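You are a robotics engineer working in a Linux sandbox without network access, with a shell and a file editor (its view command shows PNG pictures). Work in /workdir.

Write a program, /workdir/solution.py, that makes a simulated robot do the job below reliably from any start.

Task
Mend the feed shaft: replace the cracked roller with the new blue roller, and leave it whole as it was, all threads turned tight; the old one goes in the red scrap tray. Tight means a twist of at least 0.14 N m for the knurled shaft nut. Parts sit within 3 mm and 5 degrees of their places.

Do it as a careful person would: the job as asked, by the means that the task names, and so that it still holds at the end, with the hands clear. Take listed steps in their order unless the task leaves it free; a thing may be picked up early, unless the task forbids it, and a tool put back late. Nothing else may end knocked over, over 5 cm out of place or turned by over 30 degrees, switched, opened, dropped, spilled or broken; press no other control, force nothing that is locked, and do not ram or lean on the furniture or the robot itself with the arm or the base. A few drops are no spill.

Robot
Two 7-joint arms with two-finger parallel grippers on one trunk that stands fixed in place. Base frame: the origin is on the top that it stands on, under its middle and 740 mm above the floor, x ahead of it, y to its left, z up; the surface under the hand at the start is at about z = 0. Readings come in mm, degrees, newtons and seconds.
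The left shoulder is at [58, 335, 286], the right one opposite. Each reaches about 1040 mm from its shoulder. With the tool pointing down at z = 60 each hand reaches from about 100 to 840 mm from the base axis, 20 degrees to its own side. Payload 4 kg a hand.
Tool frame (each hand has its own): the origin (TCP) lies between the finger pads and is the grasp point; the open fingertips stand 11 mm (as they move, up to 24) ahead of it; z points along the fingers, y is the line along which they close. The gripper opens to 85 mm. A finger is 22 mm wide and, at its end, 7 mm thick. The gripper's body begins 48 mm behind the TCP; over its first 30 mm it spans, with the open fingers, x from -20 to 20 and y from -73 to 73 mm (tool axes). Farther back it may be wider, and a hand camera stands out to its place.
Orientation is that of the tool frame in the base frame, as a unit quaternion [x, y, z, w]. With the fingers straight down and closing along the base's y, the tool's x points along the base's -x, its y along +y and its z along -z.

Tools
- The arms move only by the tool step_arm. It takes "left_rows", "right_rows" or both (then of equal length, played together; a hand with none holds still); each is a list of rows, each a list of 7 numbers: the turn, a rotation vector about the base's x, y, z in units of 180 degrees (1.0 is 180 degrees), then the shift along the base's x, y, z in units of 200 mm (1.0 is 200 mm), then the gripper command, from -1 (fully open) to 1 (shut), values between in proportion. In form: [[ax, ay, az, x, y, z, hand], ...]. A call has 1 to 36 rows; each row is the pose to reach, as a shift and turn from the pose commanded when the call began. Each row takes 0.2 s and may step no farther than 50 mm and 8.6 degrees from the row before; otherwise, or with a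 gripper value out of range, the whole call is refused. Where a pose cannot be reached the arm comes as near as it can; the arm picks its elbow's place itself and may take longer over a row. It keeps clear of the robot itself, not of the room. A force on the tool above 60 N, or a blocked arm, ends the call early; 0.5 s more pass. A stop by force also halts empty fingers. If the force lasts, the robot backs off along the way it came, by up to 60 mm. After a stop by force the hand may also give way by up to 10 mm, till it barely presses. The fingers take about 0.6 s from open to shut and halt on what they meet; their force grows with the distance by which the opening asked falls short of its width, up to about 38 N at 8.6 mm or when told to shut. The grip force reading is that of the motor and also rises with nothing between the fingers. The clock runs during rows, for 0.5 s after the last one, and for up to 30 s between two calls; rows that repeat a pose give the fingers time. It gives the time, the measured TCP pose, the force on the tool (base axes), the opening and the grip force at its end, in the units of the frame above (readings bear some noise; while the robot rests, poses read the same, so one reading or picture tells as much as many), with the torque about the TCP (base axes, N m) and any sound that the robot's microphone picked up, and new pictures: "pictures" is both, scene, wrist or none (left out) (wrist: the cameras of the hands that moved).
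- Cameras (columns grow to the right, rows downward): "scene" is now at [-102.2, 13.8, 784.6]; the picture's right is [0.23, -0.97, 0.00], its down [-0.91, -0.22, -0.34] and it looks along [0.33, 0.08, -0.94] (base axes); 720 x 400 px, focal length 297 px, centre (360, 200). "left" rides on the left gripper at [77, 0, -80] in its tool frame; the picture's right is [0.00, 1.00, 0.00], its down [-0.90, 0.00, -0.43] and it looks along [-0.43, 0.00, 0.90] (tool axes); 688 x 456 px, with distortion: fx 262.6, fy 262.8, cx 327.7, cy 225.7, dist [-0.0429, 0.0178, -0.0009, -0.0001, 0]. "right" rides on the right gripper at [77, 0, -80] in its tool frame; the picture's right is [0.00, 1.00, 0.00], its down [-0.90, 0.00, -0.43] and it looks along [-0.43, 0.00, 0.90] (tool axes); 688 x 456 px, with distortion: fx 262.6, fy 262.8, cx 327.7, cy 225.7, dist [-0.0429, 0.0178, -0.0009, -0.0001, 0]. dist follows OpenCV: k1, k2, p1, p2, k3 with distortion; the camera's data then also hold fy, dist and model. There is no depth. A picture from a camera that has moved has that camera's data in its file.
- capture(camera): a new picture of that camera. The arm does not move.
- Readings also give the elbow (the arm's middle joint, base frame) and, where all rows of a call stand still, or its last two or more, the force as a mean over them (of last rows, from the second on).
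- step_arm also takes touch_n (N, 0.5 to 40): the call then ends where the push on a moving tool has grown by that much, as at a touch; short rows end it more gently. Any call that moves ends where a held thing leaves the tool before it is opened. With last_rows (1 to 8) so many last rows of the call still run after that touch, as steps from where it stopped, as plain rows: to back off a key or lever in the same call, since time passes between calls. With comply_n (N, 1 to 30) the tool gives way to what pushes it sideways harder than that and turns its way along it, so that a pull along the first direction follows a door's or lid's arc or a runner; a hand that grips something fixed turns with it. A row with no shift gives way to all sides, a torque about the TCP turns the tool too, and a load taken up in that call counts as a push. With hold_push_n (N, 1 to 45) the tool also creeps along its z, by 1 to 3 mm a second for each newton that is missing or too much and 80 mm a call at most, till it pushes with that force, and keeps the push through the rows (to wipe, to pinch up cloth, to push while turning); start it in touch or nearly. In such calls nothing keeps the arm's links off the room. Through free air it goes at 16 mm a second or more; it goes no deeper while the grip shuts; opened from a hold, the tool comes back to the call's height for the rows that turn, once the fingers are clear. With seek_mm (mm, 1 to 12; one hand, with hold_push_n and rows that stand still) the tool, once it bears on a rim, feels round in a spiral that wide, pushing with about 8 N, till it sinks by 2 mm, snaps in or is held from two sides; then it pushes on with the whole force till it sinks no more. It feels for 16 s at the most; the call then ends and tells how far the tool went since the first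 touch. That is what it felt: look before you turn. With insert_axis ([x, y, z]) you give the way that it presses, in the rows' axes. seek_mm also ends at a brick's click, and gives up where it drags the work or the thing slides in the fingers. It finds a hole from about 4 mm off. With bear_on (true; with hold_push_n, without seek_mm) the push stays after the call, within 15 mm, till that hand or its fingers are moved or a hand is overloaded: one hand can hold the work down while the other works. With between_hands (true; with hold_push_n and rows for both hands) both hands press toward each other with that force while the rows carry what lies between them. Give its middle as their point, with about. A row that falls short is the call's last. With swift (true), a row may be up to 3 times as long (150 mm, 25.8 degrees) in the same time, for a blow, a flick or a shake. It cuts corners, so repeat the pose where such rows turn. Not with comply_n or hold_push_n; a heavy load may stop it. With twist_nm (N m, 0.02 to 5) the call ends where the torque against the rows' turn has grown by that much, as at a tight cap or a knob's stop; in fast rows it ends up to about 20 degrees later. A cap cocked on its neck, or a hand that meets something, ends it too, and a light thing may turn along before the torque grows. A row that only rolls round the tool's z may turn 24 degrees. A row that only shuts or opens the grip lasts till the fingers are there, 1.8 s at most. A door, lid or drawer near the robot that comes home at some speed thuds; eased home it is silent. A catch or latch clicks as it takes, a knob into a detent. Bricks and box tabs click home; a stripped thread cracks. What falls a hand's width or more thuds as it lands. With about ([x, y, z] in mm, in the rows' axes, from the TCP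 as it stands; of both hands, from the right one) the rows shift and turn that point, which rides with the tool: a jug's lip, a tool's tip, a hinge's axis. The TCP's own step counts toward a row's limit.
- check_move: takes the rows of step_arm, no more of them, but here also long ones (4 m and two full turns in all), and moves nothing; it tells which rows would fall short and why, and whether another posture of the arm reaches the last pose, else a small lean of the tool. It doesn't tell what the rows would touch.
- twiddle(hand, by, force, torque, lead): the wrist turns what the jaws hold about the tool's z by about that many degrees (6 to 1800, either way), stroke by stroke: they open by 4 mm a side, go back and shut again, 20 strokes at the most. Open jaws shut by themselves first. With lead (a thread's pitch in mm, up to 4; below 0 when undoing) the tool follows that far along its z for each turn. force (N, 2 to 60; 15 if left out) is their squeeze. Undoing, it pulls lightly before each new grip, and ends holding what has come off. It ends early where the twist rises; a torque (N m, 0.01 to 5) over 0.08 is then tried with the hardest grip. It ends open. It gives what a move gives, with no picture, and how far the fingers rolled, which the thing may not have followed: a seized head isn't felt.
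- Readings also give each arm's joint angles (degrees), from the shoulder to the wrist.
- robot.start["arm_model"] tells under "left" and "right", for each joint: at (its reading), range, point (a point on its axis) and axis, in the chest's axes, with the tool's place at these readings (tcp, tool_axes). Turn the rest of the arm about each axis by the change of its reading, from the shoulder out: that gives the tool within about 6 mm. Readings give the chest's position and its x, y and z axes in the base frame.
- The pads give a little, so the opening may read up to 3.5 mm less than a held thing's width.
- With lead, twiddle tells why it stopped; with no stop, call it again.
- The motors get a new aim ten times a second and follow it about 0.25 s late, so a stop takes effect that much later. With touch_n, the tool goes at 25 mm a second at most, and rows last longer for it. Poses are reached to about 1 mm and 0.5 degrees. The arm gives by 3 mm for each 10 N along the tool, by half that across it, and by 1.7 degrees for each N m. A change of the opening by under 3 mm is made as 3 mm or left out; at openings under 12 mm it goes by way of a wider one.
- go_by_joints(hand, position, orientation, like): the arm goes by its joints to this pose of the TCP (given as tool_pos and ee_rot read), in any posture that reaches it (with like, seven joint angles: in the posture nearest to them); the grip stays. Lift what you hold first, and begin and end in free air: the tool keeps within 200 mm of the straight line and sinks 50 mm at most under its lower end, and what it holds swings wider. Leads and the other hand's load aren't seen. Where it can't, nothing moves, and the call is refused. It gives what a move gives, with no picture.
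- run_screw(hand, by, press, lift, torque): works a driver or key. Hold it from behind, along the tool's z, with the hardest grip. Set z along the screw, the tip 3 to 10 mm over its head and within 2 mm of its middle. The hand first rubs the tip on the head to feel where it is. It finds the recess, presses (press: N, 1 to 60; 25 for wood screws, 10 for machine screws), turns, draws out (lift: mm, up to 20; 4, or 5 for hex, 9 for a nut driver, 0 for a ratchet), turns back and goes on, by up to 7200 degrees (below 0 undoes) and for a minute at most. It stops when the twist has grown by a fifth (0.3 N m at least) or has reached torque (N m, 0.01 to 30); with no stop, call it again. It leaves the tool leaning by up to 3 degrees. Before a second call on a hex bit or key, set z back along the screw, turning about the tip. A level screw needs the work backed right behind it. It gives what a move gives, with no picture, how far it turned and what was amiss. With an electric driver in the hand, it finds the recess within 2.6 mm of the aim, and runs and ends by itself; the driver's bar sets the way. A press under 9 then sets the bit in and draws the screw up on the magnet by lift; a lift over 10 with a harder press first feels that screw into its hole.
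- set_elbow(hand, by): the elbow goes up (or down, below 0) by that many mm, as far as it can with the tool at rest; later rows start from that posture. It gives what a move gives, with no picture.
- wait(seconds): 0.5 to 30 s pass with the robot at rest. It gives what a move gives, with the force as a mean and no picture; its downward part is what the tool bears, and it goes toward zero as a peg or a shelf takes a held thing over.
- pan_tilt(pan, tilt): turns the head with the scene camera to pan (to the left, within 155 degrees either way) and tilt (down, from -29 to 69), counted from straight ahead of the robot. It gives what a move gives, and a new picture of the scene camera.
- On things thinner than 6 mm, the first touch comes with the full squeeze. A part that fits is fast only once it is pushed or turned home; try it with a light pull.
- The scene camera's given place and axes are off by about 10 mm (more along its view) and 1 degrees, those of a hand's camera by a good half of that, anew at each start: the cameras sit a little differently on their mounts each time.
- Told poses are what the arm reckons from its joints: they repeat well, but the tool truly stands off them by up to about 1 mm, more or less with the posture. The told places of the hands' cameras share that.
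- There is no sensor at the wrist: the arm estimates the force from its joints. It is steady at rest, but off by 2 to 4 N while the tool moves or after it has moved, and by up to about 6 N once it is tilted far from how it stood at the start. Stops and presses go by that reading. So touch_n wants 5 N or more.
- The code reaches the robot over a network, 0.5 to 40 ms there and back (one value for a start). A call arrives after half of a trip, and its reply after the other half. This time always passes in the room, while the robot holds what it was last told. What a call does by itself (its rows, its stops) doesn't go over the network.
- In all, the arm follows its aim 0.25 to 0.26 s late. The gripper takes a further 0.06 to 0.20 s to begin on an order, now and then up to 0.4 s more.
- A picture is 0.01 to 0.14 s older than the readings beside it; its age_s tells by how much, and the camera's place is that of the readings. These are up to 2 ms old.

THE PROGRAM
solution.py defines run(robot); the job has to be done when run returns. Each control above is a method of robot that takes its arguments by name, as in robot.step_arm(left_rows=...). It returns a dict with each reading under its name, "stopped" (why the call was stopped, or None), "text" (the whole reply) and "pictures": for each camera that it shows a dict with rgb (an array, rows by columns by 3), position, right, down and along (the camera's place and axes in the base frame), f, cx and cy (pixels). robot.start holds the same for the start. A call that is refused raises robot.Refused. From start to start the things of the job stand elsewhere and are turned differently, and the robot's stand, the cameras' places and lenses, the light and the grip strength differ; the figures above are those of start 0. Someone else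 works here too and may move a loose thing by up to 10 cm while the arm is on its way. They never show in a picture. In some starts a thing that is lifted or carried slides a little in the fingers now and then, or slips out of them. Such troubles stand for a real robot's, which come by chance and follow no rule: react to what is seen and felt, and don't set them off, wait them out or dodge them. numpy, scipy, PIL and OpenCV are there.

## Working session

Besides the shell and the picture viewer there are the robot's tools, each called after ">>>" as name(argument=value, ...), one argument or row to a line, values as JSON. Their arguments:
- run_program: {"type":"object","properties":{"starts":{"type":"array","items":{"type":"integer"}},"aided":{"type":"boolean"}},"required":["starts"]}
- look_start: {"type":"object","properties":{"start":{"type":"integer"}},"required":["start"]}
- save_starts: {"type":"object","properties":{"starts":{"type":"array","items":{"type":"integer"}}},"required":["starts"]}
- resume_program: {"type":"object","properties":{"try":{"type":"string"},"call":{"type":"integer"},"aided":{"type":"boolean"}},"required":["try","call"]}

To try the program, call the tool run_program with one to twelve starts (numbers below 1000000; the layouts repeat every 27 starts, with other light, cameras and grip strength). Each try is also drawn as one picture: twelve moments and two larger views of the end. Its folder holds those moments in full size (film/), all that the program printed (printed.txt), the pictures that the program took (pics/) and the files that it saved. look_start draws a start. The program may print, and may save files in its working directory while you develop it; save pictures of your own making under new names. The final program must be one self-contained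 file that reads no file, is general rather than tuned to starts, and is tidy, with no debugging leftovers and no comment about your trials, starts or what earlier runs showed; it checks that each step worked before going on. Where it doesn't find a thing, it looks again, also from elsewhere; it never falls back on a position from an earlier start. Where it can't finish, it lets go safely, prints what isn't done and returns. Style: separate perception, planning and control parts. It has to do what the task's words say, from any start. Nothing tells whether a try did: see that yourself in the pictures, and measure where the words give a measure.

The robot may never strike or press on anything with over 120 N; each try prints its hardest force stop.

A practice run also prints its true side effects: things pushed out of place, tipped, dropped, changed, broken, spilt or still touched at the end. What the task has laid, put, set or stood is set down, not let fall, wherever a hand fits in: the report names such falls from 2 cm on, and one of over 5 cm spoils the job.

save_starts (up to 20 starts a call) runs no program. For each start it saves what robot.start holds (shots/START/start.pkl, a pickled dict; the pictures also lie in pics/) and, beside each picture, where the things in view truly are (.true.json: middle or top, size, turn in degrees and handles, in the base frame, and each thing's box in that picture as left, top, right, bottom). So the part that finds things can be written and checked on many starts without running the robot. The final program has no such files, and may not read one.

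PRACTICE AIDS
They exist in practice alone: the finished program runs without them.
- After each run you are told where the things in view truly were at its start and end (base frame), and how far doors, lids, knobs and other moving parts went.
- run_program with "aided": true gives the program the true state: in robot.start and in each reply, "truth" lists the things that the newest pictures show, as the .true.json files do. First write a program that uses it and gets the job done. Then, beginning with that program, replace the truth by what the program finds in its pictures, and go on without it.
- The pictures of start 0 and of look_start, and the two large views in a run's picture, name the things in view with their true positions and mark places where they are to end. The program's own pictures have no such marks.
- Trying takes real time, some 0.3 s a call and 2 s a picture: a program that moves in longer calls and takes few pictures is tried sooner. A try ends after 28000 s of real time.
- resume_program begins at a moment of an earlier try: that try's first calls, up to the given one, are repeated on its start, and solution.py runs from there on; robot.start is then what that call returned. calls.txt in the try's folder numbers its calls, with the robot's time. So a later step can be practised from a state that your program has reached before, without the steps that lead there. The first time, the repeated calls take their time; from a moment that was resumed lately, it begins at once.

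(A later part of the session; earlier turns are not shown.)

>>> run_program(
  starts=[81,86,99],
  aided=true,
)

```text
start 81: the program ran to its end; ended at 813 s after 470 calls; force stops 0; side effects: none; picture: runs/009_start81/film.png
truly, at the start (base frame, mm): drive gear middle [151.0, 127.0, 41.0], turned -86.0 degrees; blue roller middle [81.0, 168.0, 12.0], turned -177.0 degrees; long spacer middle [151.0, 127.0, 103.0], turned -86.0 degrees; blue roller middle [151.0, 127.0, 132.0], turned -86.0 degrees; belt pulley middle [151.0, 127.0, 164.0], turned -86.0 degrees; knurled shaft nut middle [151.0, 127.0, 177.0], turned -86.0 degrees; cracked roller middle [151.0, 127.0, 74.0], turned -86.0 degrees; feed scrap top [212.0, -159.0, 4.0], turned -86.0 degrees; leaflet middle [454.0, 252.0, 133.0], turned -86.0 degrees; red scrap tray middle [212.0, -159.0, 15.0], turned -86.0 degrees
truly, at the end (base frame, mm): drive gear middle [151.0, 127.0, 41.0], turned -86.0 degrees; blue roller middle [152.0, 127.0, 74.0], turned 152.0 degrees; long spacer middle [165.0, 127.0, 103.0], turned 156.0 degrees; blue roller middle [151.0, 127.0, 132.0], turned -84.0 degrees; brass bush middle [206.0, 182.0, 8.0], turned -147.0 degrees; belt pulley middle [151.0, 127.0, 150.0], turned -76.0 degrees; knurled shaft nut middle [151.0, 127.0, 177.0], turned -5.0 degrees; cracked roller middle [212.0, -156.0, 16.0], turned -86.0 degrees; feed scrap top [212.0, -159.0, 4.0], turned -86.0 degrees; leaflet middle [454.0, 252.0, 133.0], turned -86.0 degrees; red scrap tray middle [212.0, -159.0, 15.0], turned -86.0 degrees
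 78. -34.]
[353 620s] grasp w 27.2 out -0.1 below 10.1 (10.5) ref [-4.  -8.7]
[357 624s] begin right shaft nut [151.7 127.6 181.1  40.    0. ] stroke 70.0 q [ 70.  25. -12.  87.   6.  69. -43.]
slide [1.7 1.6]
[361 645s] seek 4 -> [151.1 127.3 176.7]
[361 645s] meet_shaft 176.7
   tq stop az 43.5 43.5 M [-0.4, 0.4, -0.2] F [0.9, 0.4, 1.0] [(177.0, -2.0)]
   tq open az 43.5 44.0 M [-0.35, 0.24, -0.09] F [1.9, 2.3, -0.6] [(177.0, -2.0)]
   tq back az 110.0 109.7 M [-0.26, 0.38, 0.01] F [2.8, 2.5, -0.5] [(177.0, -2.0)]
   tq shut az 110.0 109.7 M [-0.27, 0.43, 0.03] F [2.8, 2.5, -0.3] [(177.0, -2.0)]
   tq x az 105.0 105.2 M [-0.02, 0.33, 0.06] F [1.9, 0.7, 0.0] []
   tq turn az 100.0 100.0 M [-0.26, 0.2, 0.15] F [1.3, 2.4, -1.2] [(177.0, -5.0)]
   tq x az 95.0 95.5 M [-0.34, 0.14, 0.47] F [1.0, 2.4, -1.1] []
   tq turn az 90.0 90.2 M [-0.43, 0.0, 0.26] F [0.8, 2.7, -0.9] [(177.0, -5.0)]
   tq x az 85.0 85.2 M [-0.39, 0.04, 0.33] F [0.5, 2.4, 0.4] []
   tq turn az 80.0 80.0 M [-0.21, 0.2, 0.08] F [1.7, 1.0, 1.5] [(177.0, -5.0)]
   tq x az 75.0 74.8 M [0.03, 0.24, 0.01] F [1.9, 2.2, 0.3] []
   tq turn az 70.0 70.1 M [-0.02, 0.29, 0.19] F [1.9, -0.4, -0.1] [(177.0, -5.0)]
   tq x az 65.0 65.8 M [-0.06, 0.23, 0.52] F [2.2, 1.0, 0.0] []
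   tq turn az 60.0 60.4 M [-0.31, 0.32, 0.27] F [2.1, 1.8, -0.2] [(177.0, -5.0)]
   tq x az 55.0 55.4 M [-0.11, 0.21, 0.24] F [0.9, 1.2, -0.4] []
   tq turn az 50.0 49.9 M [-0.34, -0.08, 0.05] F [-0.3, 1.9, 0.8] [(177.0, -5.0)]
   tq x az 45.0 44.7 M [-0.12, 0.12, 0.08] F [1.2, 0.3, 2.4] []
   tq turn az 40.0 40.2 M [-0.14, 0.34, 0.21] F [2.5, 4.0, 1.5] [(177.0, -5.0)]
   tq x az 35.0 35.6 M [-0.27, -0.09, 0.5] F [-0.5, 1.7, 0.4] []
   tq turn az 30.0 30.3 M [-0.14, 0.3, 0.29] F [1.6, 0.8, -0.3] [(177.0, -5.0)]
   tq x az 25.0 25.2 M [-0.2, 0.19, 0.12] F [3.1, 2.0, -1.2] []
   tq turn az 20.0 20.0 M [-0.35, 0.58, 0.19] F [2.7, 1.8, 0.6] [(177.0, -5.0)]
   tq x az 15.0 14.9 M [-0.23, 0.4, -0.12] F [4.2, 2.2, 0.8] []
   tq turn az 10.0 10.1 M [-0.29, 0.58, 0.21] F [1.5, 2.3, 1.1] [(177.0, -5.0)]
   tq x az 5.0 5.5 M [-0.04, 0.3, 0.44] F [0.1, 2.0, 0.1] []
   tq turn az -0.0 0.2 M [-0.25, 0.39, 0.22] F [2.2, 1.7, -0.2] [(177.0, -5.0)]
   tq open az -0.0 -0.3 M [-0.28, 0.42, -0.03] F [2.4, 1.2, -0.8] [(177.0, -5.0)]
[468 810s] deliver DONE shaft nut Rest(xy=array([151.6, 127.5]), floor=171, lying=None, on_shaft=True)
Done: the new roller is on the shaft, the nut is tight, and the cracked roller is in the tray.
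end 470 812.6 real 1762

start 86: the program ran to its end; ended at 596 s after 396 calls; force stops 0; side effects: none; picture: runs/009_start86/film.png
truly, at the start (base frame, mm): drive gear middle [141.0, 55.0, 41.0], turned -94.0 degrees; blue roller middle [200.0, 20.0, 12.0], turned -103.0 degrees; blue roller middle [141.0, 55.0, 132.0], turned -94.0 degrees; belt pulley middle [141.0, 55.0, 164.0], turned -94.0 degrees; knurled shaft nut middle [141.0, 55.0, 177.0], turned -94.0 degrees; cracked roller middle [141.0, 55.0, 74.0], turned -94.0 degrees; feed scrap top [141.0, -94.0, 4.0], turned 82.0 degrees; leaflet middle [436.0, 15.0, 133.0], turned -89.0 degrees; red scrap tray middle [141.0, -94.0, 15.0], turned 82.0 degrees
truly, at the end (base frame, mm): drive gear middle [141.0, 55.0, 41.0], turned -95.0 degrees; blue roller middle [142.0, 55.0, 74.0], turned -102.0 degrees; long spacer middle [141.0, 55.0, 103.0], turned -126.0 degrees; blue roller middle [141.0, 55.0, 132.0], turned -95.0 degrees; belt pulley middle [141.0, 55.0, 164.0], turned -105.0 degrees; knurled shaft nut middle [141.0, 55.0, 178.0], turned -152.0 degrees; cracked roller middle [139.0, -93.0, 16.0], turned -95.0 degrees; feed scrap top [141.0, -94.0, 4.0], turned 82.0 degrees; red scrap tray middle [141.0, -94.0, 15.0], turned 82.0 degrees; leaflet middle [436.0, 15.0, 133.0], turned -89.0 degrees
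 grasp w 27.6 out 0.1 below 10.5 (10.5) ref [-2.2 -7.7]
[289 429s] begin left shaft nut [141.   54.6 181.5 -40.    0. ] stroke 70.0 q [108.   1.  36. 118.  -1.  61. -32.]
slide [1.3 1.2]
[292 432s] meet_shaft 178.5
   tq stop az -0.5 -0.5 M [0.03, 0.23, -0.08] F [1.8, 0.3, 2.9] [(178.0, -40.0)]
   tq open az -0.5 -0.3 M [0.04, 0.22, -0.06] F [1.6, 0.2, 2.9] [(178.0, -40.0)]
   tq back az 30.0 29.8 M [-0.1, -0.01, -0.16] F [0.3, 0.8, 1.7] [(178.0, -40.0)]
   tq shut az 30.0 29.8 M [-0.09, -0.04, -0.13] F [0.8, -0.5, 1.7] [(178.0, -40.0)]
   tq x az 25.0 25.0 M [-0.08, 0.14, -0.14] F [2.1, 0.2, 1.5] []
   tq turn az 20.0 20.0 M [0.13, -0.21, -0.17] F [-1.0, -0.7, -0.7] [(178.0, -50.0)]
   tq x az 15.0 15.1 M [0.21, -0.01, -0.16] F [0.0, -0.9, 1.6] []
   tq turn az 10.0 10.1 M [0.07, -0.26, -0.04] F [-1.9, 0.6, 1.5] [(178.0, -60.0)]
   tq x az 5.0 5.2 M [0.05, 0.19, -0.06] F [1.6, 1.0, -0.2] []
   tq turn az -0.0 -0.1 M [-0.08, -0.1, -0.04] F [0.0, 1.1, -0.2] [(178.0, -70.0)]
   tq x az -5.0 -4.8 M [-0.02, 0.0, -0.15] F [0.9, 1.0, -0.5] []
   tq turn az -10.0 -9.9 M [0.22, -0.22, 0.01] F [-1.0, -0.4, -0.7] [(178.0, -81.0)]
   tq x az -15.0 -14.7 M [0.17, 0.01, -0.08] F [0.6, -0.7, -0.6] []
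   tq turn az -20.0 -19.9 M [0.4, 0.2, -0.06] F [1.9, -2.1, 2.3] [(178.0, -91.0)]
   tq x az -25.0 -25.1 M [-0.04, 0.0, -0.12] F [-0.1, 0.8, 1.2] []
   tq turn az -30.0 -29.8 M [-0.01, -0.21, -0.1] F [-0.9, 1.2, 1.0] [(178.0, -101.0)]
   tq x az -35.0 -35.0 M [0.17, 0.02, -0.18] F [0.4, 0.0, 1.4] []
   tq turn az -40.0 -39.8 M [0.12, 0.17, -0.18] F [1.1, 0.4, 1.1] [(178.0, -111.0)]
   tq x az -45.0 -45.2 M [0.05, 0.02, -0.09] F [0.2, 0.9, 0.3] []
   tq turn az -50.0 -50.1 M [0.08, 0.07, 0.0] F [0.5, 0.4, 1.3] [(178.0, -122.0)]
   tq x az -55.0 -54.9 M [0.22, 0.12, -0.09] F [1.0, -0.3, 2.7] []
   tq turn az -60.0 -59.9 M [0.31, 0.21, -0.1] F [1.9, -0.6, 0.5] [(178.0, -132.0)]
   tq x az -65.0 -64.9 M [0.21, 0.22, -0.06] F [1.6, 0.0, 1.8] []
   tq turn az -70.0 -69.9 M [0.25, 0.05, -0.01] F [1.1, -0.3, 1.8] [(178.0, -142.0)]
   tq x az -75.0 -75.2 M [0.09, -0.05, -0.1] F [0.9, 0.9, 0.8] []
   tq turn az -80.0 -80.1 M [0.3, -0.11, -0.01] F [0.2, -0.9, 1.9] [(178.0, -152.0)]
   tq open az -80.0 -80.0 M [0.28, -0.16, -0.03] F [0.2, -0.8, 1.8] [(178.0, -152.0)]
[394 594s] deliver DONE shaft nut Rest(xy=array([141. ,  54.6]), floor=171, lying=None, on_shaft=True)
Done: the new roller is on the shaft, the nut is tight, and the cracked roller is in the tray.
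end 396 596.3 real 1304

start 99: the program ran to its end; ended at 754 s after 479 calls; force stops 0; side effects: none; picture: runs/009_start99/film.png
truly, at the start (base frame, mm): drive gear middle [173.0, -267.0, 41.0], turned -46.0 degrees; blue roller middle [211.0, -526.0, 12.0], turned 150.0 degrees; long spacer middle [173.0, -267.0, 103.0], turned -46.0 degrees; blue roller middle [173.0, -267.0, 132.0], turned -46.0 degrees; brass bush middle [173.0, -267.0, 151.0], turned -46.0 degrees; belt pulley middle [173.0, -267.0, 164.0], turned -46.0 degrees; knurled shaft nut middle [173.0, -267.0, 177.0], turned -46.0 degrees; cracked roller middle [173.0, -267.0, 74.0], turned -46.0 degrees; feed scrap top [286.0, -350.0, 4.0], turned -48.0 degrees; leaflet middle [359.0, -18.0, 133.0], turned -31.0 degrees; red scrap tray middle [286.0, -350.0, 15.0], turned -48.0 degrees
truly, at the end (base frame, mm): drive gear middle [174.0, -267.0, 41.0], turned -46.0 degrees; blue roller middle [174.0, -267.0, 74.0], turned 141.0 degrees; long spacer middle [174.0, -267.0, 103.0], turned -16.0 degrees; blue roller middle [173.0, -266.0, 132.0], turned -46.0 degrees; belt pulley middle [174.0, -267.0, 164.0], turned -46.0 degrees; knurled shaft nut middle [173.0, -267.0, 178.0], turned -146.0 degrees; cracked roller middle [287.0, -351.0, 16.0], turned -46.0 degrees; feed scrap top [286.0, -350.0, 4.0], turned -48.0 degrees; red scrap tray middle [286.0, -350.0, 15.0], turned -48.0 degrees; leaflet middle [359.0, -18.0, 133.0], turned -31.0 degrees
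out -0.4 below 10.4 (10.5) ref [ -4.8 -10.1]
[338 560s] begin left shaft nut [ 173.8 -265.8  181.4   30.     0. ] stroke 40.0 q [  87.   45.   21.   52.  -14.   85. -101.]
slide [1.2 1.1]
[341 563s] meet_shaft 178.7
   tq stop az 27.5 27.5 M [0.1, 0.14, -0.2] F [0.7, 0.0, 1.0] [(178.0, -40.0)]
   tq open az 27.5 27.5 M [0.12, 0.1, -0.21] F [0.6, -0.2, 0.8] [(178.0, -40.0)]
   tq back az 70.0 69.6 M [0.1, -0.35, 0.0] F [-2.2, -0.9, 0.5] [(178.0, -40.0)]
   tq shut az 70.0 69.8 M [0.13, -0.28, -0.02] F [-2.4, -0.9, 0.3] [(178.0, -40.0)]
   tq x az 65.0 64.9 M [0.32, 0.17, -0.07] F [0.3, -1.9, 1.6] []
   tq turn az 60.0 60.1 M [0.11, -0.09, 0.06] F [-1.9, 0.2, 1.8] [(178.0, -48.0)]
   tq x az 55.0 54.8 M [0.21, 0.14, -0.14] F [0.5, -0.7, 0.5] []
   tq turn az 50.0 49.8 M [0.5, 0.01, -0.17] F [1.0, -2.2, 0.1] [(178.0, -58.0)]
   tq x az 45.0 45.0 M [0.18, 0.04, -0.16] F [0.7, -0.8, 0.2] []
   tq turn az 40.0 40.0 M [0.17, -0.1, -0.08] F [-1.1, -0.9, 1.7] [(178.0, -68.0)]
   tq x az 35.0 34.9 M [0.13, -0.15, 0.01] F [-1.0, -0.7, 0.7] []
   tq turn az 30.0 30.0 M [0.42, -0.03, 0.08] F [-0.3, -1.8, 2.3] [(178.0, -78.0)]
   tq x az 25.0 25.1 M [-0.08, -0.04, -0.06] F [-1.1, 1.7, -0.5] []
   tq turn az 20.0 20.0 M [0.5, 0.08, -0.1] F [1.9, -4.9, 2.0] [(178.0, -88.0)]
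   tq x az 15.0 15.1 M [0.46, 0.11, -0.16] F [-0.5, -3.7, 0.8] []
   tq turn az 10.0 10.1 M [0.35, -0.02, -0.12] F [0.1, -3.8, 0.5] [(178.0, -97.0)]
   tq x az 5.0 5.0 M [0.29, 0.07, -0.07] F [0.6, -3.2, 0.2] []
   tq turn az -0.0 -0.1 M [0.32, 0.01, -0.01] F [1.1, -3.4, 1.0] [(178.0, -107.0)]
   tq x az -5.0 -5.0 M [0.09, 0.07, -0.23] F [0.7, -3.6, 1.4] []
   tq turn az -10.0 -9.9 M [0.42, -0.18, -0.01] F [-0.5, -5.0, 0.7] [(178.0, -117.0)]
   tq x az -15.0 -14.9 M [0.24, -0.23, -0.08] F [-1.1, -3.2, 0.1] []
   tq turn az -20.0 -20.0 M [0.53, -0.15, -0.27] F [-0.1, -4.7, -0.2] [(178.0, -126.0)]
   tq x az -25.0 -25.1 M [0.12, -0.16, -0.08] F [0.0, -2.5, 1.6] []
   tq turn az -30.0 -29.9 M [0.23, -0.37, -0.04] F [-1.5, -4.0, 0.2] [(178.0, -136.0)]
   tq x az -35.0 -34.8 M [0.59, -0.36, -0.02] F [-0.8, -6.0, 1.6] []
   tq turn az -40.0 -39.9 M [0.57, 0.26, -0.21] F [2.7, -4.5, 1.5] [(178.0, -146.0)]
   tq open az -40.0 -40.0 M [0.41, 0.09, -0.06] F [0.4, -0.8, 1.4] [(178.0, -146.0)]
[477 752s] deliver DONE shaft nut Rest(xy=array([ 173.4, -266. ]), floor=171, lying=None, on_shaft=True)
Done: the new roller is on the shaft, the nut is tight, and the cracked roller is in the tray.
end 479 754.4 real 1692
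```

```bash
cd /workdir; grep -v "tq " runs/009_start81/printed.txt | cut -c1-260
```

```text
[3 4s] survey shaft [140.8 130.2 -92. ] tray [ 192.1 -145.2   92.7] leaf [438.6 252.1 -87.2] table [260.  123.3 -86.3] spare None hand right
[28 35s] calibrate [0.74, 2.89, 4.59, -0.85, 0.46, 0.87] [151.6 127.5] views 5
[28 35s] measure_shaft shaft [151.6 127.5 -87.3] tray [ 211.9 -156.9   94.7] leaf [449.4 249.4 -87.2] table [270.8 120.6 -86.3] spare Rest(xy=array([ 81. , 168.6]), floor=np.float64(0.0), lying=None, on_shaft=False) hand right
[31 40s] begin right shaft nut [151.6 127.5 181.5 100.    0. ] stroke 70.0 q [88. 24. 14. 88. -6. 69. 27.]
[68 134s] grasp w 27.7 out 0.0 below 10.5 (10.5) ref None
[72 137s] begin right shaft nut [251.  194.5  10.5 170.    0. ] stroke 0.0 q [ 54.  40. -32.  65.  20.  80.  86.]
   release at [251.2 194.6   0.5] F [2.7 1.7 1. ]
[79 145s] deliver DONE shaft nut Rest(xy=array([251.2, 194.6]), floor=0.0, lying=None, on_shaft=False)
[83 149s] begin right belt pulley [151.6 127.5 167.9 170.    0. ] stroke 0.0 q [ 55.  29. -36.  86.  18.  71.  76.]
[86 153s] grasp w 32.8 out 0.0 below 9.9 (9.9) ref None
[91 158s] begin right belt pulley [244.7  58.8   9.9 180.    0. ] stroke 0.0 q [ 37.  25. -40.  93.  17.  68.  99.]
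   release at [244.2  59.5   0.7] F [1.8 3.8 1.1]
[98 165s] deliver DONE belt pulley Rest(xy=array([244.7,  59.6]), floor=0.0, lying=None, on_shaft=False)
[102 169s] begin right brass bush [151.6 127.5 154.6 180.    0. ] stroke 0.0 q [ 53.  30. -40.  86.  20.  72.  84.]
[105 173s] grasp w 17.9 out 0.0 below 10.6 (10.6) ref None
[110 178s] begin right brass bush [216.3 267.5  10.6 200.    0. ] stroke 0.0 q [ 62.  51. -38.  47.  29.  90. 111.]
   release at [215.8 267.8   0.3] F [2.  1.4 2.3]
[117 186s] deliver DONE brass bush Rest(xy=array([216.5, 268.2]), floor=0.0, lying=None, on_shaft=False)
[121 190s] begin right upper roller [151.6 127.5 132.8 200.    0. ] stroke 0.0 q [ 51.  31. -44.  86.  22.  72. 102.]
[124 195s] grasp w 29.1 out 0.0 below 12.8 (12.8) ref None
[129 202s] begin right upper roller [285.8 121.6  12.8 200.    0. ] stroke 0.0 q [ 39.  36. -43.  77.  24.  76. 117.]
   release at [285.4 121.5  -0.1] F [1.2 2.5 1.7]
[136 210s] deliver DONE upper roller Rest(xy=array([285.6, 121.7]), floor=0.0, lying=None, on_shaft=False)
[142 219s] begin right long spacer [151.6 127.5 105.5 160.   30. ] stroke 0.0 q [ 86.  34. -19.  81.  36.  86.  48.]
[145 223s] grasp w 14.8 out 0.0 below 19.5 (19.5) ref None
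[150 234s] begin right long spacer [157.8   8.2  19.5  40.   30. ] stroke 0.0 q [ 65.  30.   3.  86. -12.  92. -19.]
   release at [157.5   8.7   0.3] F [3.9 1.8 0.4]
[157 242s] deliver DONE long spacer Rest(xy=array([157.5,   8.8]), floor=0.0, lying=None, on_shaft=False)
[161 246s] begin right cracked roller [151.6 127.5  78.3   0.   30. ] stroke 0.0 q [ 66.  34.   9.  80. -30.  85. -51.]
[164 251s] grasp w 30.0 out 0.0 below 16.3 (16.3) ref None
[169 261s] begin right cracked roller [ 211.9 -156.9   20.3    0.    30. ] stroke 0.0 q [ 44.  14.  19. 112. -17.  83. -18.]
   release at [ 211.6 -156.7    4.4] F [2.8 2.  0.2]
[177 269s] deliver DONE cracked roller Rest(xy=array([ 211.2, -156.6]), floor=4.0, lying=None, on_shaft=False)
[181 277s] begin right new roller [ 81.  168.6  11.8 170.    0. ] stroke 0.0 q [ 71.  32. -28.  79.  15.  73.  70.]
[187 284s] grasp w 29.1 out 0.1 below 11.6 (11.8) ref [-1. -1.]
[191 288s] begin right new roller [ 44.5 136.2  11.6 170.    0. ] stroke 0.0 q [ 74.  27. -28.  86.  14.  70.  66.]
slide [-0.1 -0.6]
   release at [ 44.2 136.4   0.3] F [0.2 0.8 0.2]
[203 305s] begin right new roller [ 44.  136.6  16.3  40.   30. ] stroke 0.0 q [ 78.  42.  -3.  65. -17.  97. -39.]
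[210 312s] grasp w 29.7 out -0.1 below 16.3 (16.3) ref [-2.5 -5.2]
[216 322s] begin right new roller [151.7 127.5  78.3  10.   30. ] stroke 0.0 q [ 64.  37.   4.  74. -25.  89. -46.]
slide [0.2 0.5]
[220 342s] seek 4 -> [151.4 128.  181.8]
[221 347s] seek 4 -> [149.6 126.7 168.8]
[222 359s] seek 2 -> [150.  126.6  88.6]
[222 359s] meet_shaft 88.6
   release at [150.1 127.   61.9] F [1.9 1.1 9. ]
[224 363s] deliver DONE new roller Rest(xy=array([151.6, 127.5]), floor=62, lying=None, on_shaft=True)
[228 367s] begin right long spacer [157.5   8.8  19.5  10.   30. ] stroke 0.0 q [ 55.  25.   1.  95. -21.  83. -37.]
[235 373s] grasp w 15.7 out -0.9 below 19.5 (19.5) ref [ 6.2 -0.3]
[239 378s] begin right long spacer [152.5 127.7 105.5  10.   30. ] stroke 0.0 q [ 62.  37.  -0.  73. -23.  89. -48.]
slide [-4.9 -1.4]
[244 388s] seek 4 -> [156.2 125.5 167.3]
[245 399s] seek 2 -> [157.9 124.9  87.8]
[245 399s] meet_shaft 87.8
   release at [158.3 125.3  84.6] F [1.2 2.1 6.7]
[247 402s] deliver DONE long spacer Rest(xy=array([151.6, 127.5]), floor=86, lying=None, on_shaft=True)
[251 406s] begin right upper roller [285.6 121.7  12.8  40.    0. ] stroke 0.0 q [ 62.  30.  -2.  78.   1.  72. -24.]
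[257 412s] grasp w 29.7 out -0.4 below 12.2 (12.8) ref [-2.  -2.1]
[261 417s] begin right upper roller [151.9 127.8 132.2  40.    0. ] stroke 0.0 q [ 75.  25.  -4.  87.   2.  69. -40.]
slide [0.6 0.9]
[265 423s] seek 4 -> [151.6 127.1 168.6]
[266 440s] seek 2 -> [151.6 127.  168.6]
[267 457s] seek 2 -> [151.6 126.8 168.6]
Trying again: the upper roller does not go onto the shaft.
[272 461s] begin right upper roller [151.9 127.8 132.2  40.    0. ] stroke 0.0 q [ 74.  25.  -6.  86.   3.  69. -41.]
slide [0.1 0.5]
[276 482s] seek 2 -> [151.3 127.3 168.5]
[277 498s] seek 2 -> [150.4 127.1 168.6]
[278 515s] seek 2 -> [150.3 126.9 168.6]
Trying again: the upper roller does not go onto the shaft.
[283 519s] begin right upper roller [151.9 127.8 132.2  40.    0. ] stroke 0.0 q [ 72.  25.  -9.  87.   4.  69. -42.]
slide [0.7 1.1]
[287 526s] seek 4 -> [151.5 126.6 168.6]
[288 537s] seek 2 -> [150.8 126.8 119.5]
[288 537s] meet_shaft 119.5
   release at [150.8 126.8 119.5] F [1.8 1.5 2.4]
[289 538s] deliver DONE upper roller Rest(xy=array([151.6, 127.5]), floor=120, lying=None, on_shaft=True)
[293 542s] begin right brass bush [216.5 268.2  10.6  40.    0. ] stroke 0.0 q [ 72.  47.  -8.  47.   6.  86. -38.]
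[300 548s] grasp w 16.8 out -0.6 below 10.9 (10.6) ref [-1.7 -5.3]
[304 553s] begin right brass bush [152.1 127.9 154.9  40.    0. ] stroke 0.0 q [ 72.  25. -10.  86.   4.  69. -42.]
slide [-6.3  6.2]
[308 564s] seek 4 -> [155.  131.7 174.2]
[309 568s] seek 2 -> [155.1 133.1 149.8]
[309 568s] meet_shaft 149.8
Trying again: the brass bush does not go down to its seat.
[317 576s] begin right brass bush [156.9 132.  148.7  40.    0. ] stroke 0.0 q [ 71.  26. -10.  86.   4.  69. -42.]
slide [-7.1 -6.8]
[320 580s] meet_shaft 159.5
   release at [152.4 128.3 142.3] F [ 0.4 -0.1  6.2]
   heard 322 thud
[322 583s] deliver DONE brass bush Rest(xy=array([151.6, 127.5]), floor=144, lying=None, on_shaft=True)
[326 586s] begin right belt pulley [244.7  59.6   9.9  40.    0. ] stroke 0.0 q [ 58.  20.  -9.  94.   3.  66. -28.]
[333 593s] grasp w 33.9 out -0.4 below 9.1 (9.9) ref [-1.7 -4.9]
[337 598s] begin right belt pulley [151.9 127.8 167.1  40.    0. ] stroke 0.0 q [ 70.  25. -12.  87.   5.  69. -43.]
slide [0.7 0.8]
[341 605s] seek 4 -> [150.5 126.  168.7]
[342 610s] seek 2 -> [150.8 126.4 143.6]
[342 610s] meet_shaft 143.6
   release at [150.8 126.4 143.6] F [3.6 2.1 2.4]
[343 610s] deliver DONE belt pulley Rest(xy=array([151.6, 127.5]), floor=158, lying=None, on_shaft=True)
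[347 614s] begin right shaft nut [251.2 194.6  10.5  40.    0. ] stroke 0.0 q [ 65.  37. -10.  66.   6.  78. -34.]
[353 620s] grasp w 27.2 out -0.1 below 10.1 (10.5) ref [-4.  -8.7]
[357 624s] begin right shaft nut [151.7 127.6 181.1  40.    0. ] stroke 70.0 q [ 70.  25. -12.  87.   6.  69. -43.]
slide [1.7 1.6]
[361 645s] seek 4 -> [151.1 127.3 176.7]
[361 645s] meet_shaft 176.7
[468 810s] deliver DONE shaft nut Rest(xy=array([151.6, 127.5]), floor=171, lying=None, on_shaft=True)
Done: the new roller is on the shaft, the nut is tight, and the cracked roller is in the tray.
end 470 812.6 real 1762
```

View /workdir/runs/009_start81/film.png

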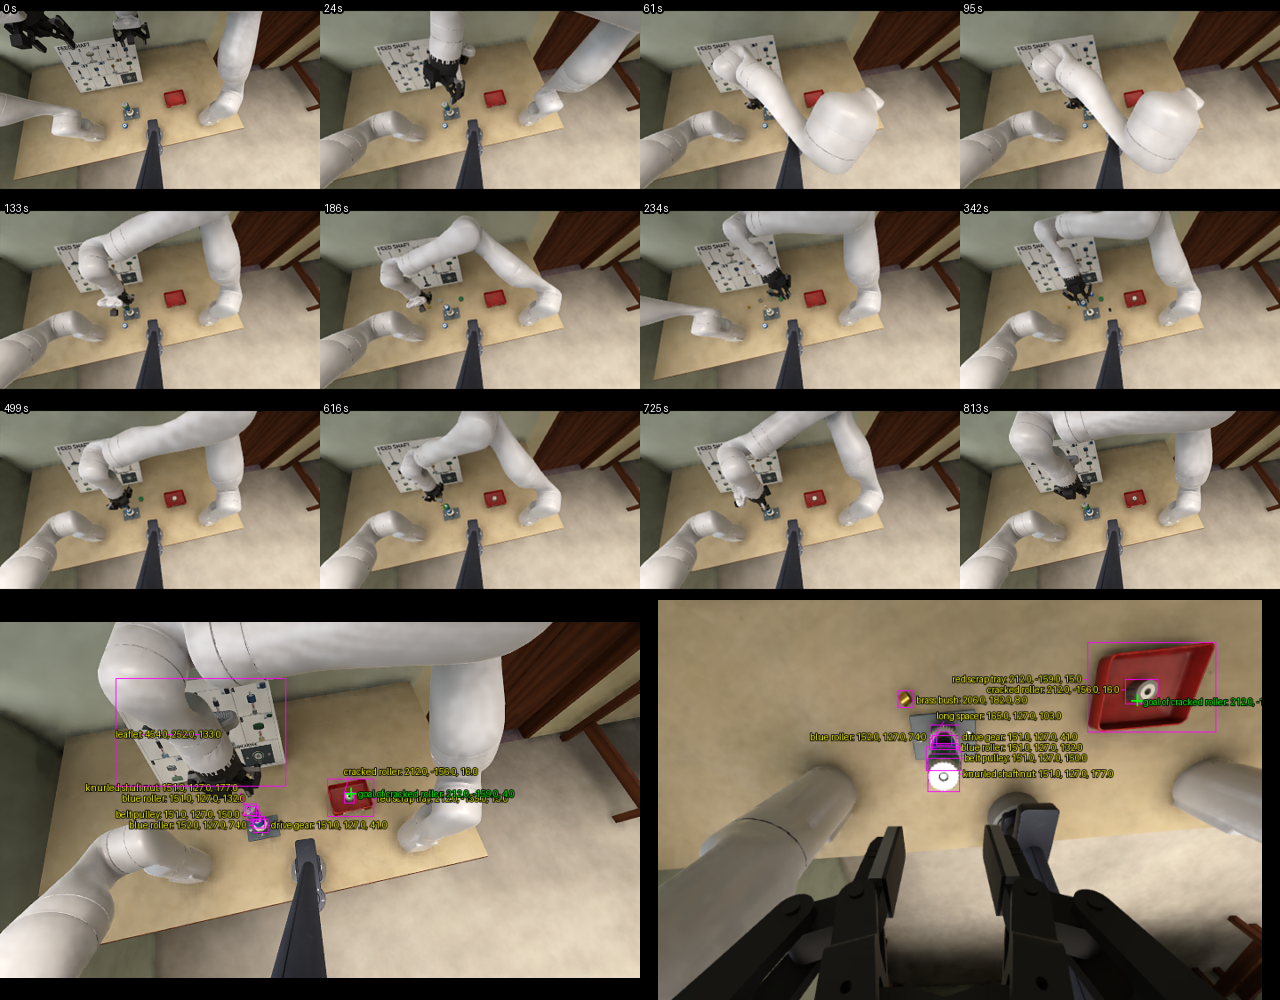

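```bash
cd /workdir && for s in 86 99; do echo == $s; grep -v "tq " runs/009_start$s/printed.txt | cut -c1-220; done
```

```text
== 86
[3 4s] survey shaft [153.5  56.4  85.3] tray [150.8 -94.2  82.7] leaf [451.5  17.6 -88.7] table [283.3  53.3 266. ] spare None hand left
[21 20s] calibrate [2.37, 7.94, 1.7, 0.39, 0.2, 0.17] [141.   54.6] views 5
[21 20s] measure_shaft shaft [141.   54.6  84. ] tray [138.4 -93.   82. ] leaf [439.   15.8 -88.7] table [270.9  51.5 266. ] spare Rest(xy=array([199.2,  19.8]), floor=np.float64(0.0), lying=None, on_shaft=False) hand le
[24 24s] begin left shaft nut [141.   54.6 181.5 -80.    0. ] stroke 70.0 q [112.   1.  39. 118.  -1.  61.   8.]
[61 134s] grasp w 27.3 out 0.0 below 10.5 (10.5) ref None
[67 140s] begin left shaft nut [262.5 -68.2  10.5 -20.    0. ] stroke 0.0 q [100.  29.  58.  93. -26.  72. -18.]
   release at [263.1 -68.7  -0.1] F [-1.4 -0.4  1.5]
[74 148s] deliver DONE shaft nut Rest(xy=array([262.5, -68.4]), floor=0.0, lying=None, on_shaft=False)
[78 152s] begin left belt pulley [141.   54.6 167.9 -20.    0. ] stroke 0.0 q [136.   0.  64. 119.   0.  61. -52.]
[81 156s] grasp w 32.9 out 0.0 below 9.9 (9.9) ref None
[86 161s] begin left belt pulley [ 242.3 -141.9    9.9  -30.     0. ] stroke 0.0 q [ 98.  35.  50.  80. -27.  77. -16.]
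   release at [ 242.4 -142.1   -3.1] F [-0.2  0.4  2.7]
[93 169s] deliver DONE belt pulley Rest(xy=array([ 242.2, -142.2]), floor=0.0, lying=None, on_shaft=False)
[97 174s] begin left brass bush [141.   54.6 154.6 -30.    0. ] stroke 0.0 q [127.   0.  54. 119.   0.  61. -42.]
[100 178s] grasp w 16.7 out 0.0 below 10.6 (10.6) ref None
[105 183s] begin left brass bush [246.2 128.5  10.6 -30.    0. ] stroke 0.0 q [121.  -5.  71. 121.   6.  61. -23.]
   release at [246.1 128.5  -0. ] F [-0.7  0.2  2.6]
[112 190s] deliver DONE brass bush Rest(xy=array([246.1, 128.5]), floor=0.0, lying=None, on_shaft=False)
[116 194s] begin left upper roller [141.   54.6 136.1 -30.   20. ] stroke 0.0 q [108.  22.  62. 107. -24.  84.  -7.]
[119 199s] grasp w 30.1 out 0.0 below 16.1 (16.1) ref None
[126 208s] begin left upper roller [  18.9 -111.3   16.1  -30.    20. ] stroke 0.0 q [115.  37.  55.  83. -40.  93. -27.]
   release at [  18.9 -111.2   -0.3] F [1.7 3.  3.7]
[133 216s] deliver DONE upper roller Rest(xy=array([  19.1, -111.4]), floor=0.0, lying=None, on_shaft=False)
[137 220s] begin left long spacer [141.   54.6 105.5 -30.   30. ] stroke 0.0 q [ 88.  25.  43. 102. -23.  91.  -8.]
[140 224s] grasp w 14.9 out 0.0 below 19.5 (19.5) ref None
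[145 232s] begin left long spacer [251.4 203.3  19.5 -60.   30. ] stroke 0.0 q [ 77.  20.  43. 109.   0.  84.  28.]
   release at [251.  203.6   0.9] F [1.1 0.9 3. ]
[152 240s] deliver DONE long spacer Rest(xy=array([250.7, 203.2]), floor=0.0, lying=None, on_shaft=False)
[156 245s] begin left cracked roller [141.   54.6  78.3 -10.   30. ] stroke 0.0 q [ 87.  22.  48. 108. -29.  87. -18.]
[159 250s] grasp w 29.4 out 0.0 below 16.3 (16.3) ref None
[166 260s] begin left cracked roller [138.4 -93.   20.3 -10.   30. ] stroke 0.0 q [ 87.  37.  43.  84. -41.  96. -29.]
   release at [138.1 -93.1   4. ] F [ 0.3 -0.3  2.5]
[174 268s] deliver DONE cracked roller Rest(xy=array([138.8, -93.1]), floor=4.0, lying=None, on_shaft=False)
[178 272s] begin left new roller [199.2  19.8  16.3   0.   30. ] stroke 0.0 q [ 79.  28.  49. 100. -34.  91. -20.]
[185 279s] grasp w 29.1 out -0.8 below 16.1 (16.3) ref [-2.4 -4.8]
[189 283s] begin left new roller [141.9  54.6  78.1  -0.   30. ] stroke 0.0 q [ 86.  19.  49. 111. -31.  84. -24.]
slide [-1.2 -0.4]
[193 298s] seek 2 -> [140.3  54.4  88.8]
[193 298s] meet_shaft 88.8
   release at [140.5  55.   62. ] F [-1.   2.3  4.2]
[195 301s] deliver DONE new roller Rest(xy=array([141. ,  54.6]), floor=62, lying=None, on_shaft=True)
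[199 306s] begin left long spacer [250.7 203.2  19.5 -60.   30. ] stroke 0.0 q [ 74.  19.  38. 109.   1.  84.  25.]
[207 314s] grasp w 14.9 out -0.7 below 20.0 (19.5) ref [-0.7 -3. ]
[211 319s] begin left long spacer [141.4  54.  106.  -60.   30. ] stroke 0.0 q [ 90.  26.  32.  96. -12.  92.   5.]
slide [-0.1  0.2]
[215 334s] seek 2 -> [140.7  55.5  88.9]
[215 334s] meet_shaft 88.9
   release at [140.7  55.2  85.6] F [-0.4  2.7 14. ]
[217 336s] deliver DONE long spacer Rest(xy=array([141. ,  54.6]), floor=86, lying=None, on_shaft=True)
[221 341s] begin left upper roller [  19.1 -111.4   12.8  -60.     0. ] stroke 0.0 q [114.  22.  27.  92. -10.  68. -25.]
[227 347s] grasp w 30.1 out -0.3 below 12.7 (12.8) ref [-1.9 -2.9]
[231 352s] begin left upper roller [141.2  54.3 132.7 -60.    0. ] stroke 0.0 q [104.   1.  32. 118.  -0.  61. -13.]
slide [-0.1  0.6]
[235 358s] seek 4 -> [141.3  54.3 168.8]
[236 367s] seek 2 -> [141.1  55.  119.6]
[236 367s] meet_shaft 119.6
   release at [141.1  55.  119.6] F [0.2 1.6 0.7]
[237 368s] deliver DONE upper roller Rest(xy=array([141. ,  54.6]), floor=120, lying=None, on_shaft=True)
[241 371s] begin left brass bush [246.1 128.5  13.9 -60.   20. ] stroke 0.0 q [ 82.  18.  40. 106.  -5.  80.  21.]
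[247 377s] grasp w 17.7 out 0.1 below 14.0 (13.9) ref [-3.1 -9.3]
[251 382s] begin left brass bush [141.   54.6 158.  -60.   20. ] stroke 0.0 q [ 95.  18.  34. 103. -11.  82.   2.]
slide [1.8 1.7]
[255 391s] seek 2 -> [141.1  55.2 143.7]
[255 391s] meet_shaft 143.7
   release at [141.1  55.2 143.7] F [0.1 1.9 2.5]
[256 392s] deliver DONE brass bush Rest(xy=array([141. ,  54.6]), floor=144, lying=None, on_shaft=True)
[260 396s] begin left belt pulley [ 242.2 -142.2    9.9  -40.     0. ] stroke 0.0 q [ 91.  32.  37.  79. -20.  75. -12.]
[266 402s] grasp w 33.5 out -0.0 below 9.8 (9.9) ref [-0.6 -4.6]
[270 407s] begin left belt pulley [141.   54.6 167.8 -40.    0. ] stroke 0.0 q [111.   1.  38. 118.  -1.  61. -32.]
slide [-0.4 -0.4]
[273 412s] meet_shaft 159.9
   release at [140.9  54.5 157.6] F [-0.8  1.1  1.4]
[275 414s] deliver DONE belt pulley Rest(xy=array([141. ,  54.6]), floor=158, lying=None, on_shaft=True)
[279 418s] begin left shaft nut [262.5 -68.4  10.5 -40.    0. ] stroke 0.0 q [ 90.  25.  39.  92. -17.  70.  -7.]
[285 424s] grasp w 27.6 out 0.1 below 10.5 (10.5) ref [-2.2 -7.7]
[289 429s] begin left shaft nut [141.   54.6 181.5 -40.    0. ] stroke 70.0 q [108.   1.  36. 118.  -1.  61. -32.]
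slide [1.3 1.2]
[292 432s] meet_shaft 178.5
[394 594s] deliver DONE shaft nut Rest(xy=array([141. ,  54.6]), floor=171, lying=None, on_shaft=True)
Done: the new roller is on the shaft, the nut is tight, and the cracked roller is in the tray.
end 396 596.3 real 1304
== 99
[3 4s] survey shaft [ 175.9 -270.9  -42. ] tray [ 280.5 -351.4  132.7] leaf [348.2 -15.8 -30. ] table [ 260. -180.  -45.] spare None hand left
[26 33s] calibrate [2.6, 1.82, -2.86, 0.25, -0.05, -0.09] [ 173.4 -266. ] views 5
[26 33s] measure_shaft shaft [ 173.4 -266.   -47.3] tray [ 286.1 -349.5  130. ] leaf [345.7 -10.9 -30. ] table [ 257.5 -175.1  -45. ] spare Rest(xy=array([ 198.1, -327.9]), floor=np.float64(0.0), lying=np.float64(33.0), 
[29 38s] begin left shaft nut [ 173.4 -266.   181.5   30.     0. ] stroke 40.0 q [ 92.  46.  34.  52. -23.  87. -96.]
[94 165s] grasp w 27.3 out 0.0 below 10.5 (10.5) ref None
[98 168s] begin left shaft nut [ 246.9 -206.9   10.5   70.     0. ] stroke 0.0 q [  98.   47.   62.   65.  -40.   88. -115.]
   release at [ 246.7 -207.    -0.1] F [-0.6 -0.8  1.5]
[105 176s] relocate new roller None
[105 176s] deliver DONE shaft nut Rest(xy=array([ 247.4, -206. ]), floor=0.0, lying=None, on_shaft=False)
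[109 181s] search new roller Rest(xy=array([ 212.2, -524.4]), floor=np.float64(0.0), lying=None, on_shaft=False)
[112 183s] begin left belt pulley [ 173.4 -266.   167.9   20.     0. ] stroke 0.0 q [ 98.  49.  49.  53. -35.  90. -81.]
[115 187s] grasp w 33.5 out 0.0 below 9.9 (9.9) ref None
[120 192s] begin left belt pulley [  98.4 -185.7    9.9   20.     0. ] stroke 0.0 q [115.  38.  53.  77. -30.  80. -82.]
   release at [  98.3 -185.4    0.7] F [ 0.9 -0.5 -0.2]
[127 199s] deliver DONE belt pulley Rest(xy=array([  98.4, -185.8]), floor=0.0, lying=None, on_shaft=False)
[131 203s] begin left brass bush [ 173.4 -266.   154.6   20.     0. ] stroke 0.0 q [ 94.  47.  38.  52. -26.  88. -85.]
[134 207s] grasp w 16.8 out 0.0 below 10.6 (10.6) ref None
[139 212s] begin left brass bush [ 183.3 -143.3   10.6   20.     0. ] stroke 0.0 q [101.  31.  42.  83. -21.  74. -78.]
   release at [ 183.1 -143.1    0.2] F [-1.1 -1.   1.7]
[146 220s] deliver DONE brass bush Rest(xy=array([ 183.5, -143.4]), floor=0.0, lying=None, on_shaft=False)
[150 224s] begin left upper roller [ 173.4 -266.   132.8   20.     0. ] stroke 0.0 q [ 94.  47.  38.  53. -27.  88. -85.]
[153 228s] grasp w 29.6 out 0.0 below 12.8 (12.8) ref None
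[158 235s] begin left upper roller [ 321.1 -217.5   12.8   20.     0. ] stroke 0.0 q [ 79.  47.  38.  52. -27.  88. -70.]
   release at [ 320.7 -217.4    0.1] F [-2.2  0.4  2.9]
[165 242s] deliver DONE upper roller Rest(xy=array([ 320.8, -217.7]), floor=0.0, lying=None, on_shaft=False)
[169 247s] begin left long spacer [ 173.4 -266.   105.5   20.    30. ] stroke 0.0 q [ 75.  46.  25.  59. -46.  88. -70.]
[172 251s] grasp w 14.8 out 0.0 below 19.5 (19.5) ref None
[177 259s] begin left long spacer [  24.2 -217.5   19.5   50.    30. ] stroke 0.0 q [103.  24.  31. 100. -49.  51. -97.]
   release at [  24.1 -218.1    0.6] F [-0.8  0.1  1. ]
[184 267s] deliver DONE long spacer Rest(xy=array([  23.7, -218.9]), floor=0.0, lying=None, on_shaft=False)
[189 272s] begin left cracked roller [ 173.4 -266.    78.3   40.    30. ] stroke 0.0 q [ 79.  38.  28.  75. -49.  73. -81.]
[192 277s] grasp w 30.0 out 0.0 below 16.3 (16.3) ref None
[197 286s] begin left cracked roller [ 286.1 -349.5   20.3   40.    30. ] stroke 0.0 q [ 56.  58.  26.  35. -52.  95. -82.]
   release at [ 286.3 -350.1    3.8] F [-1.4  0.5  1.6]
[205 296s] deliver DONE cracked roller Rest(xy=array([ 286.7, -349.8]), floor=4.0, lying=None, on_shaft=False)
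[209 301s] begin left new roller [ 212.2 -524.4   16.3   90.    30. ] stroke 0.0 q [  96.   49.   48.   62.  -54.   58. -137.]
[218 311s] grasp w 30.0 out -0.1 below 16.3 (16.3) ref [-6.7 -6.4]
[222 316s] begin left new roller [ 173.5 -265.9   78.3   80.    30. ] stroke 0.0 q [ 101.   30.   44.   94.  -54.   49. -113.]
slide [-0.  0.]
[226 329s] seek 4 -> [ 172.1 -265.4  101.3]
[226 329s] meet_shaft 101.3
   release at [ 171.8 -265.6   61.5] F [-1.2  1.4  6.7]
[228 333s] deliver DONE new roller Rest(xy=array([ 173.4, -266. ]), floor=62, lying=None, on_shaft=True)
[232 338s] begin left long spacer [  23.7 -218.9   19.5   70.    30. ] stroke 0.0 q [ 118.   21.   41.  106.  -46.   38. -120.]
[238 343s] grasp w 16.0 out -1.1 below 19.0 (19.5) ref [-2.4 -2.4]
[242 348s] begin left long spacer [ 173.8 -264.9  105.    70.    30. ] stroke 0.0 q [  91.   30.   35.   91.  -51.   52. -104.]
slide [ 0.4 -0.6]
[246 374s] seek 4 -> [ 171.8 -266.6  101.5]
[246 374s] meet_shaft 101.5
   release at [ 171.9 -267.    85.8] F [-1.4  1.6  7.9]
[248 377s] deliver DONE long spacer Rest(xy=array([ 173.4, -266. ]), floor=86, lying=None, on_shaft=True)
[252 381s] begin left upper roller [ 320.8 -217.7   12.8   60.     0. ] stroke 0.0 q [  79.   47.   38.   53.  -27.   87. -110.]
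[258 386s] grasp w 29.2 out -0.2 below 12.7 (12.8) ref [-4.1 -5.3]
[262 391s] begin left upper roller [ 173.6 -265.8  132.7   60.     0. ] stroke 0.0 q [  94.   47.   39.   53.  -28.   88. -124.]
slide [0.9 0.5]
[266 412s] seek 2 -> [ 173.4 -266.3  168.8]
[267 429s] seek 2 -> [ 173.5 -266.2  168.8]
[268 446s] seek 2 -> [ 173.4 -266.2  168.8]
Trying again: the upper roller does not go onto the shaft.
Trying again: the left arm fell short.
[274 451s] begin left upper roller [ 173.6 -265.8  132.7   60.     0. ] stroke 0.0 q [  92.   46.   33.   52.  -23.   87. -126.]
slide [0.6 0.9]
[278 458s] seek 4 -> [ 173.5 -266.6  168.6]
[279 475s] seek 2 -> [ 173.4 -266.4  168.6]
[280 492s] seek 2 -> [ 173.  -267.   151.2]
[280 492s] meet_shaft 151.2
   release at [ 173.  -266.9  119.6] F [-1.1 -0.8  7. ]
[282 495s] deliver DONE upper roller Rest(xy=array([ 173.4, -266. ]), floor=120, lying=None, on_shaft=True)
[286 499s] begin left brass bush [ 183.5 -143.4   10.6   60.     0. ] stroke 0.0 q [  94.   29.   31.   83.  -15.   72. -122.]
[292 505s] grasp w 16.8 out 1.0 below 10.2 (10.6) ref [ -4.6 -10.3]
[296 509s] begin left brass bush [ 172.9 -266.9  154.2   60.     0. ] stroke 0.0 q [  91.   46.   30.   52.  -21.   86. -128.]
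slide [2.8 3.1]
[300 519s] seek 4 -> [ 174.8 -264.4  147. ]
[300 519s] meet_shaft 147.0
   release at [ 174.7 -264.6  146.8] F [-0.6  2.2 10.8]
[304 523s] deliver DONE brass bush Rest(xy=array([ 173.4, -266. ]), floor=144, lying=None, on_shaft=True)
[308 526s] begin left belt pulley [  98.4 -185.8    9.9   60.     0. ] stroke 0.0 q [ 103.   32.   30.   77.  -16.   74. -132.]
[314 532s] grasp w 32.8 out -0.0 below 9.5 (9.9) ref [-3.  -7.4]
[318 536s] begin left belt pulley [ 173.4 -266.   167.5   60.     0. ] stroke 0.0 q [  91.   46.   29.   52.  -20.   86. -128.]
slide [-0.7 -0.8]
[322 544s] seek 2 -> [ 173.5 -266.5  157.7]
[322 544s] meet_shaft 157.7
   release at [ 173.5 -266.5  157.7] F [-1.2 -2.5 -0.3]
[323 545s] deliver DONE belt pulley Rest(xy=array([ 173.4, -266. ]), floor=158, lying=None, on_shaft=True)
[327 548s] begin left shaft nut [ 247.4 -206.    10.5   30.     0. ] stroke 0.0 q [ 81.  39.  21.  64. -14.  80. -91.]
[334 556s] grasp w 27.7 out -0.4 below 10.4 (10.5) ref [ -4.8 -10.1]
[338 560s] begin left shaft nut [ 173.8 -265.8  181.4   30.     0. ] stroke 40.0 q [  87.   45.   21.   52.  -14.   85. -101.]
slide [1.2 1.1]
[341 563s] meet_shaft 178.7
[477 752s] deliver DONE shaft nut Rest(xy=array([ 173.4, -266. ]), floor=171, lying=None, on_shaft=True)
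Done: the new roller is on the shaft, the nut is tight, and the cracked roller is in the tray.
end 479 754.4 real 1692
```

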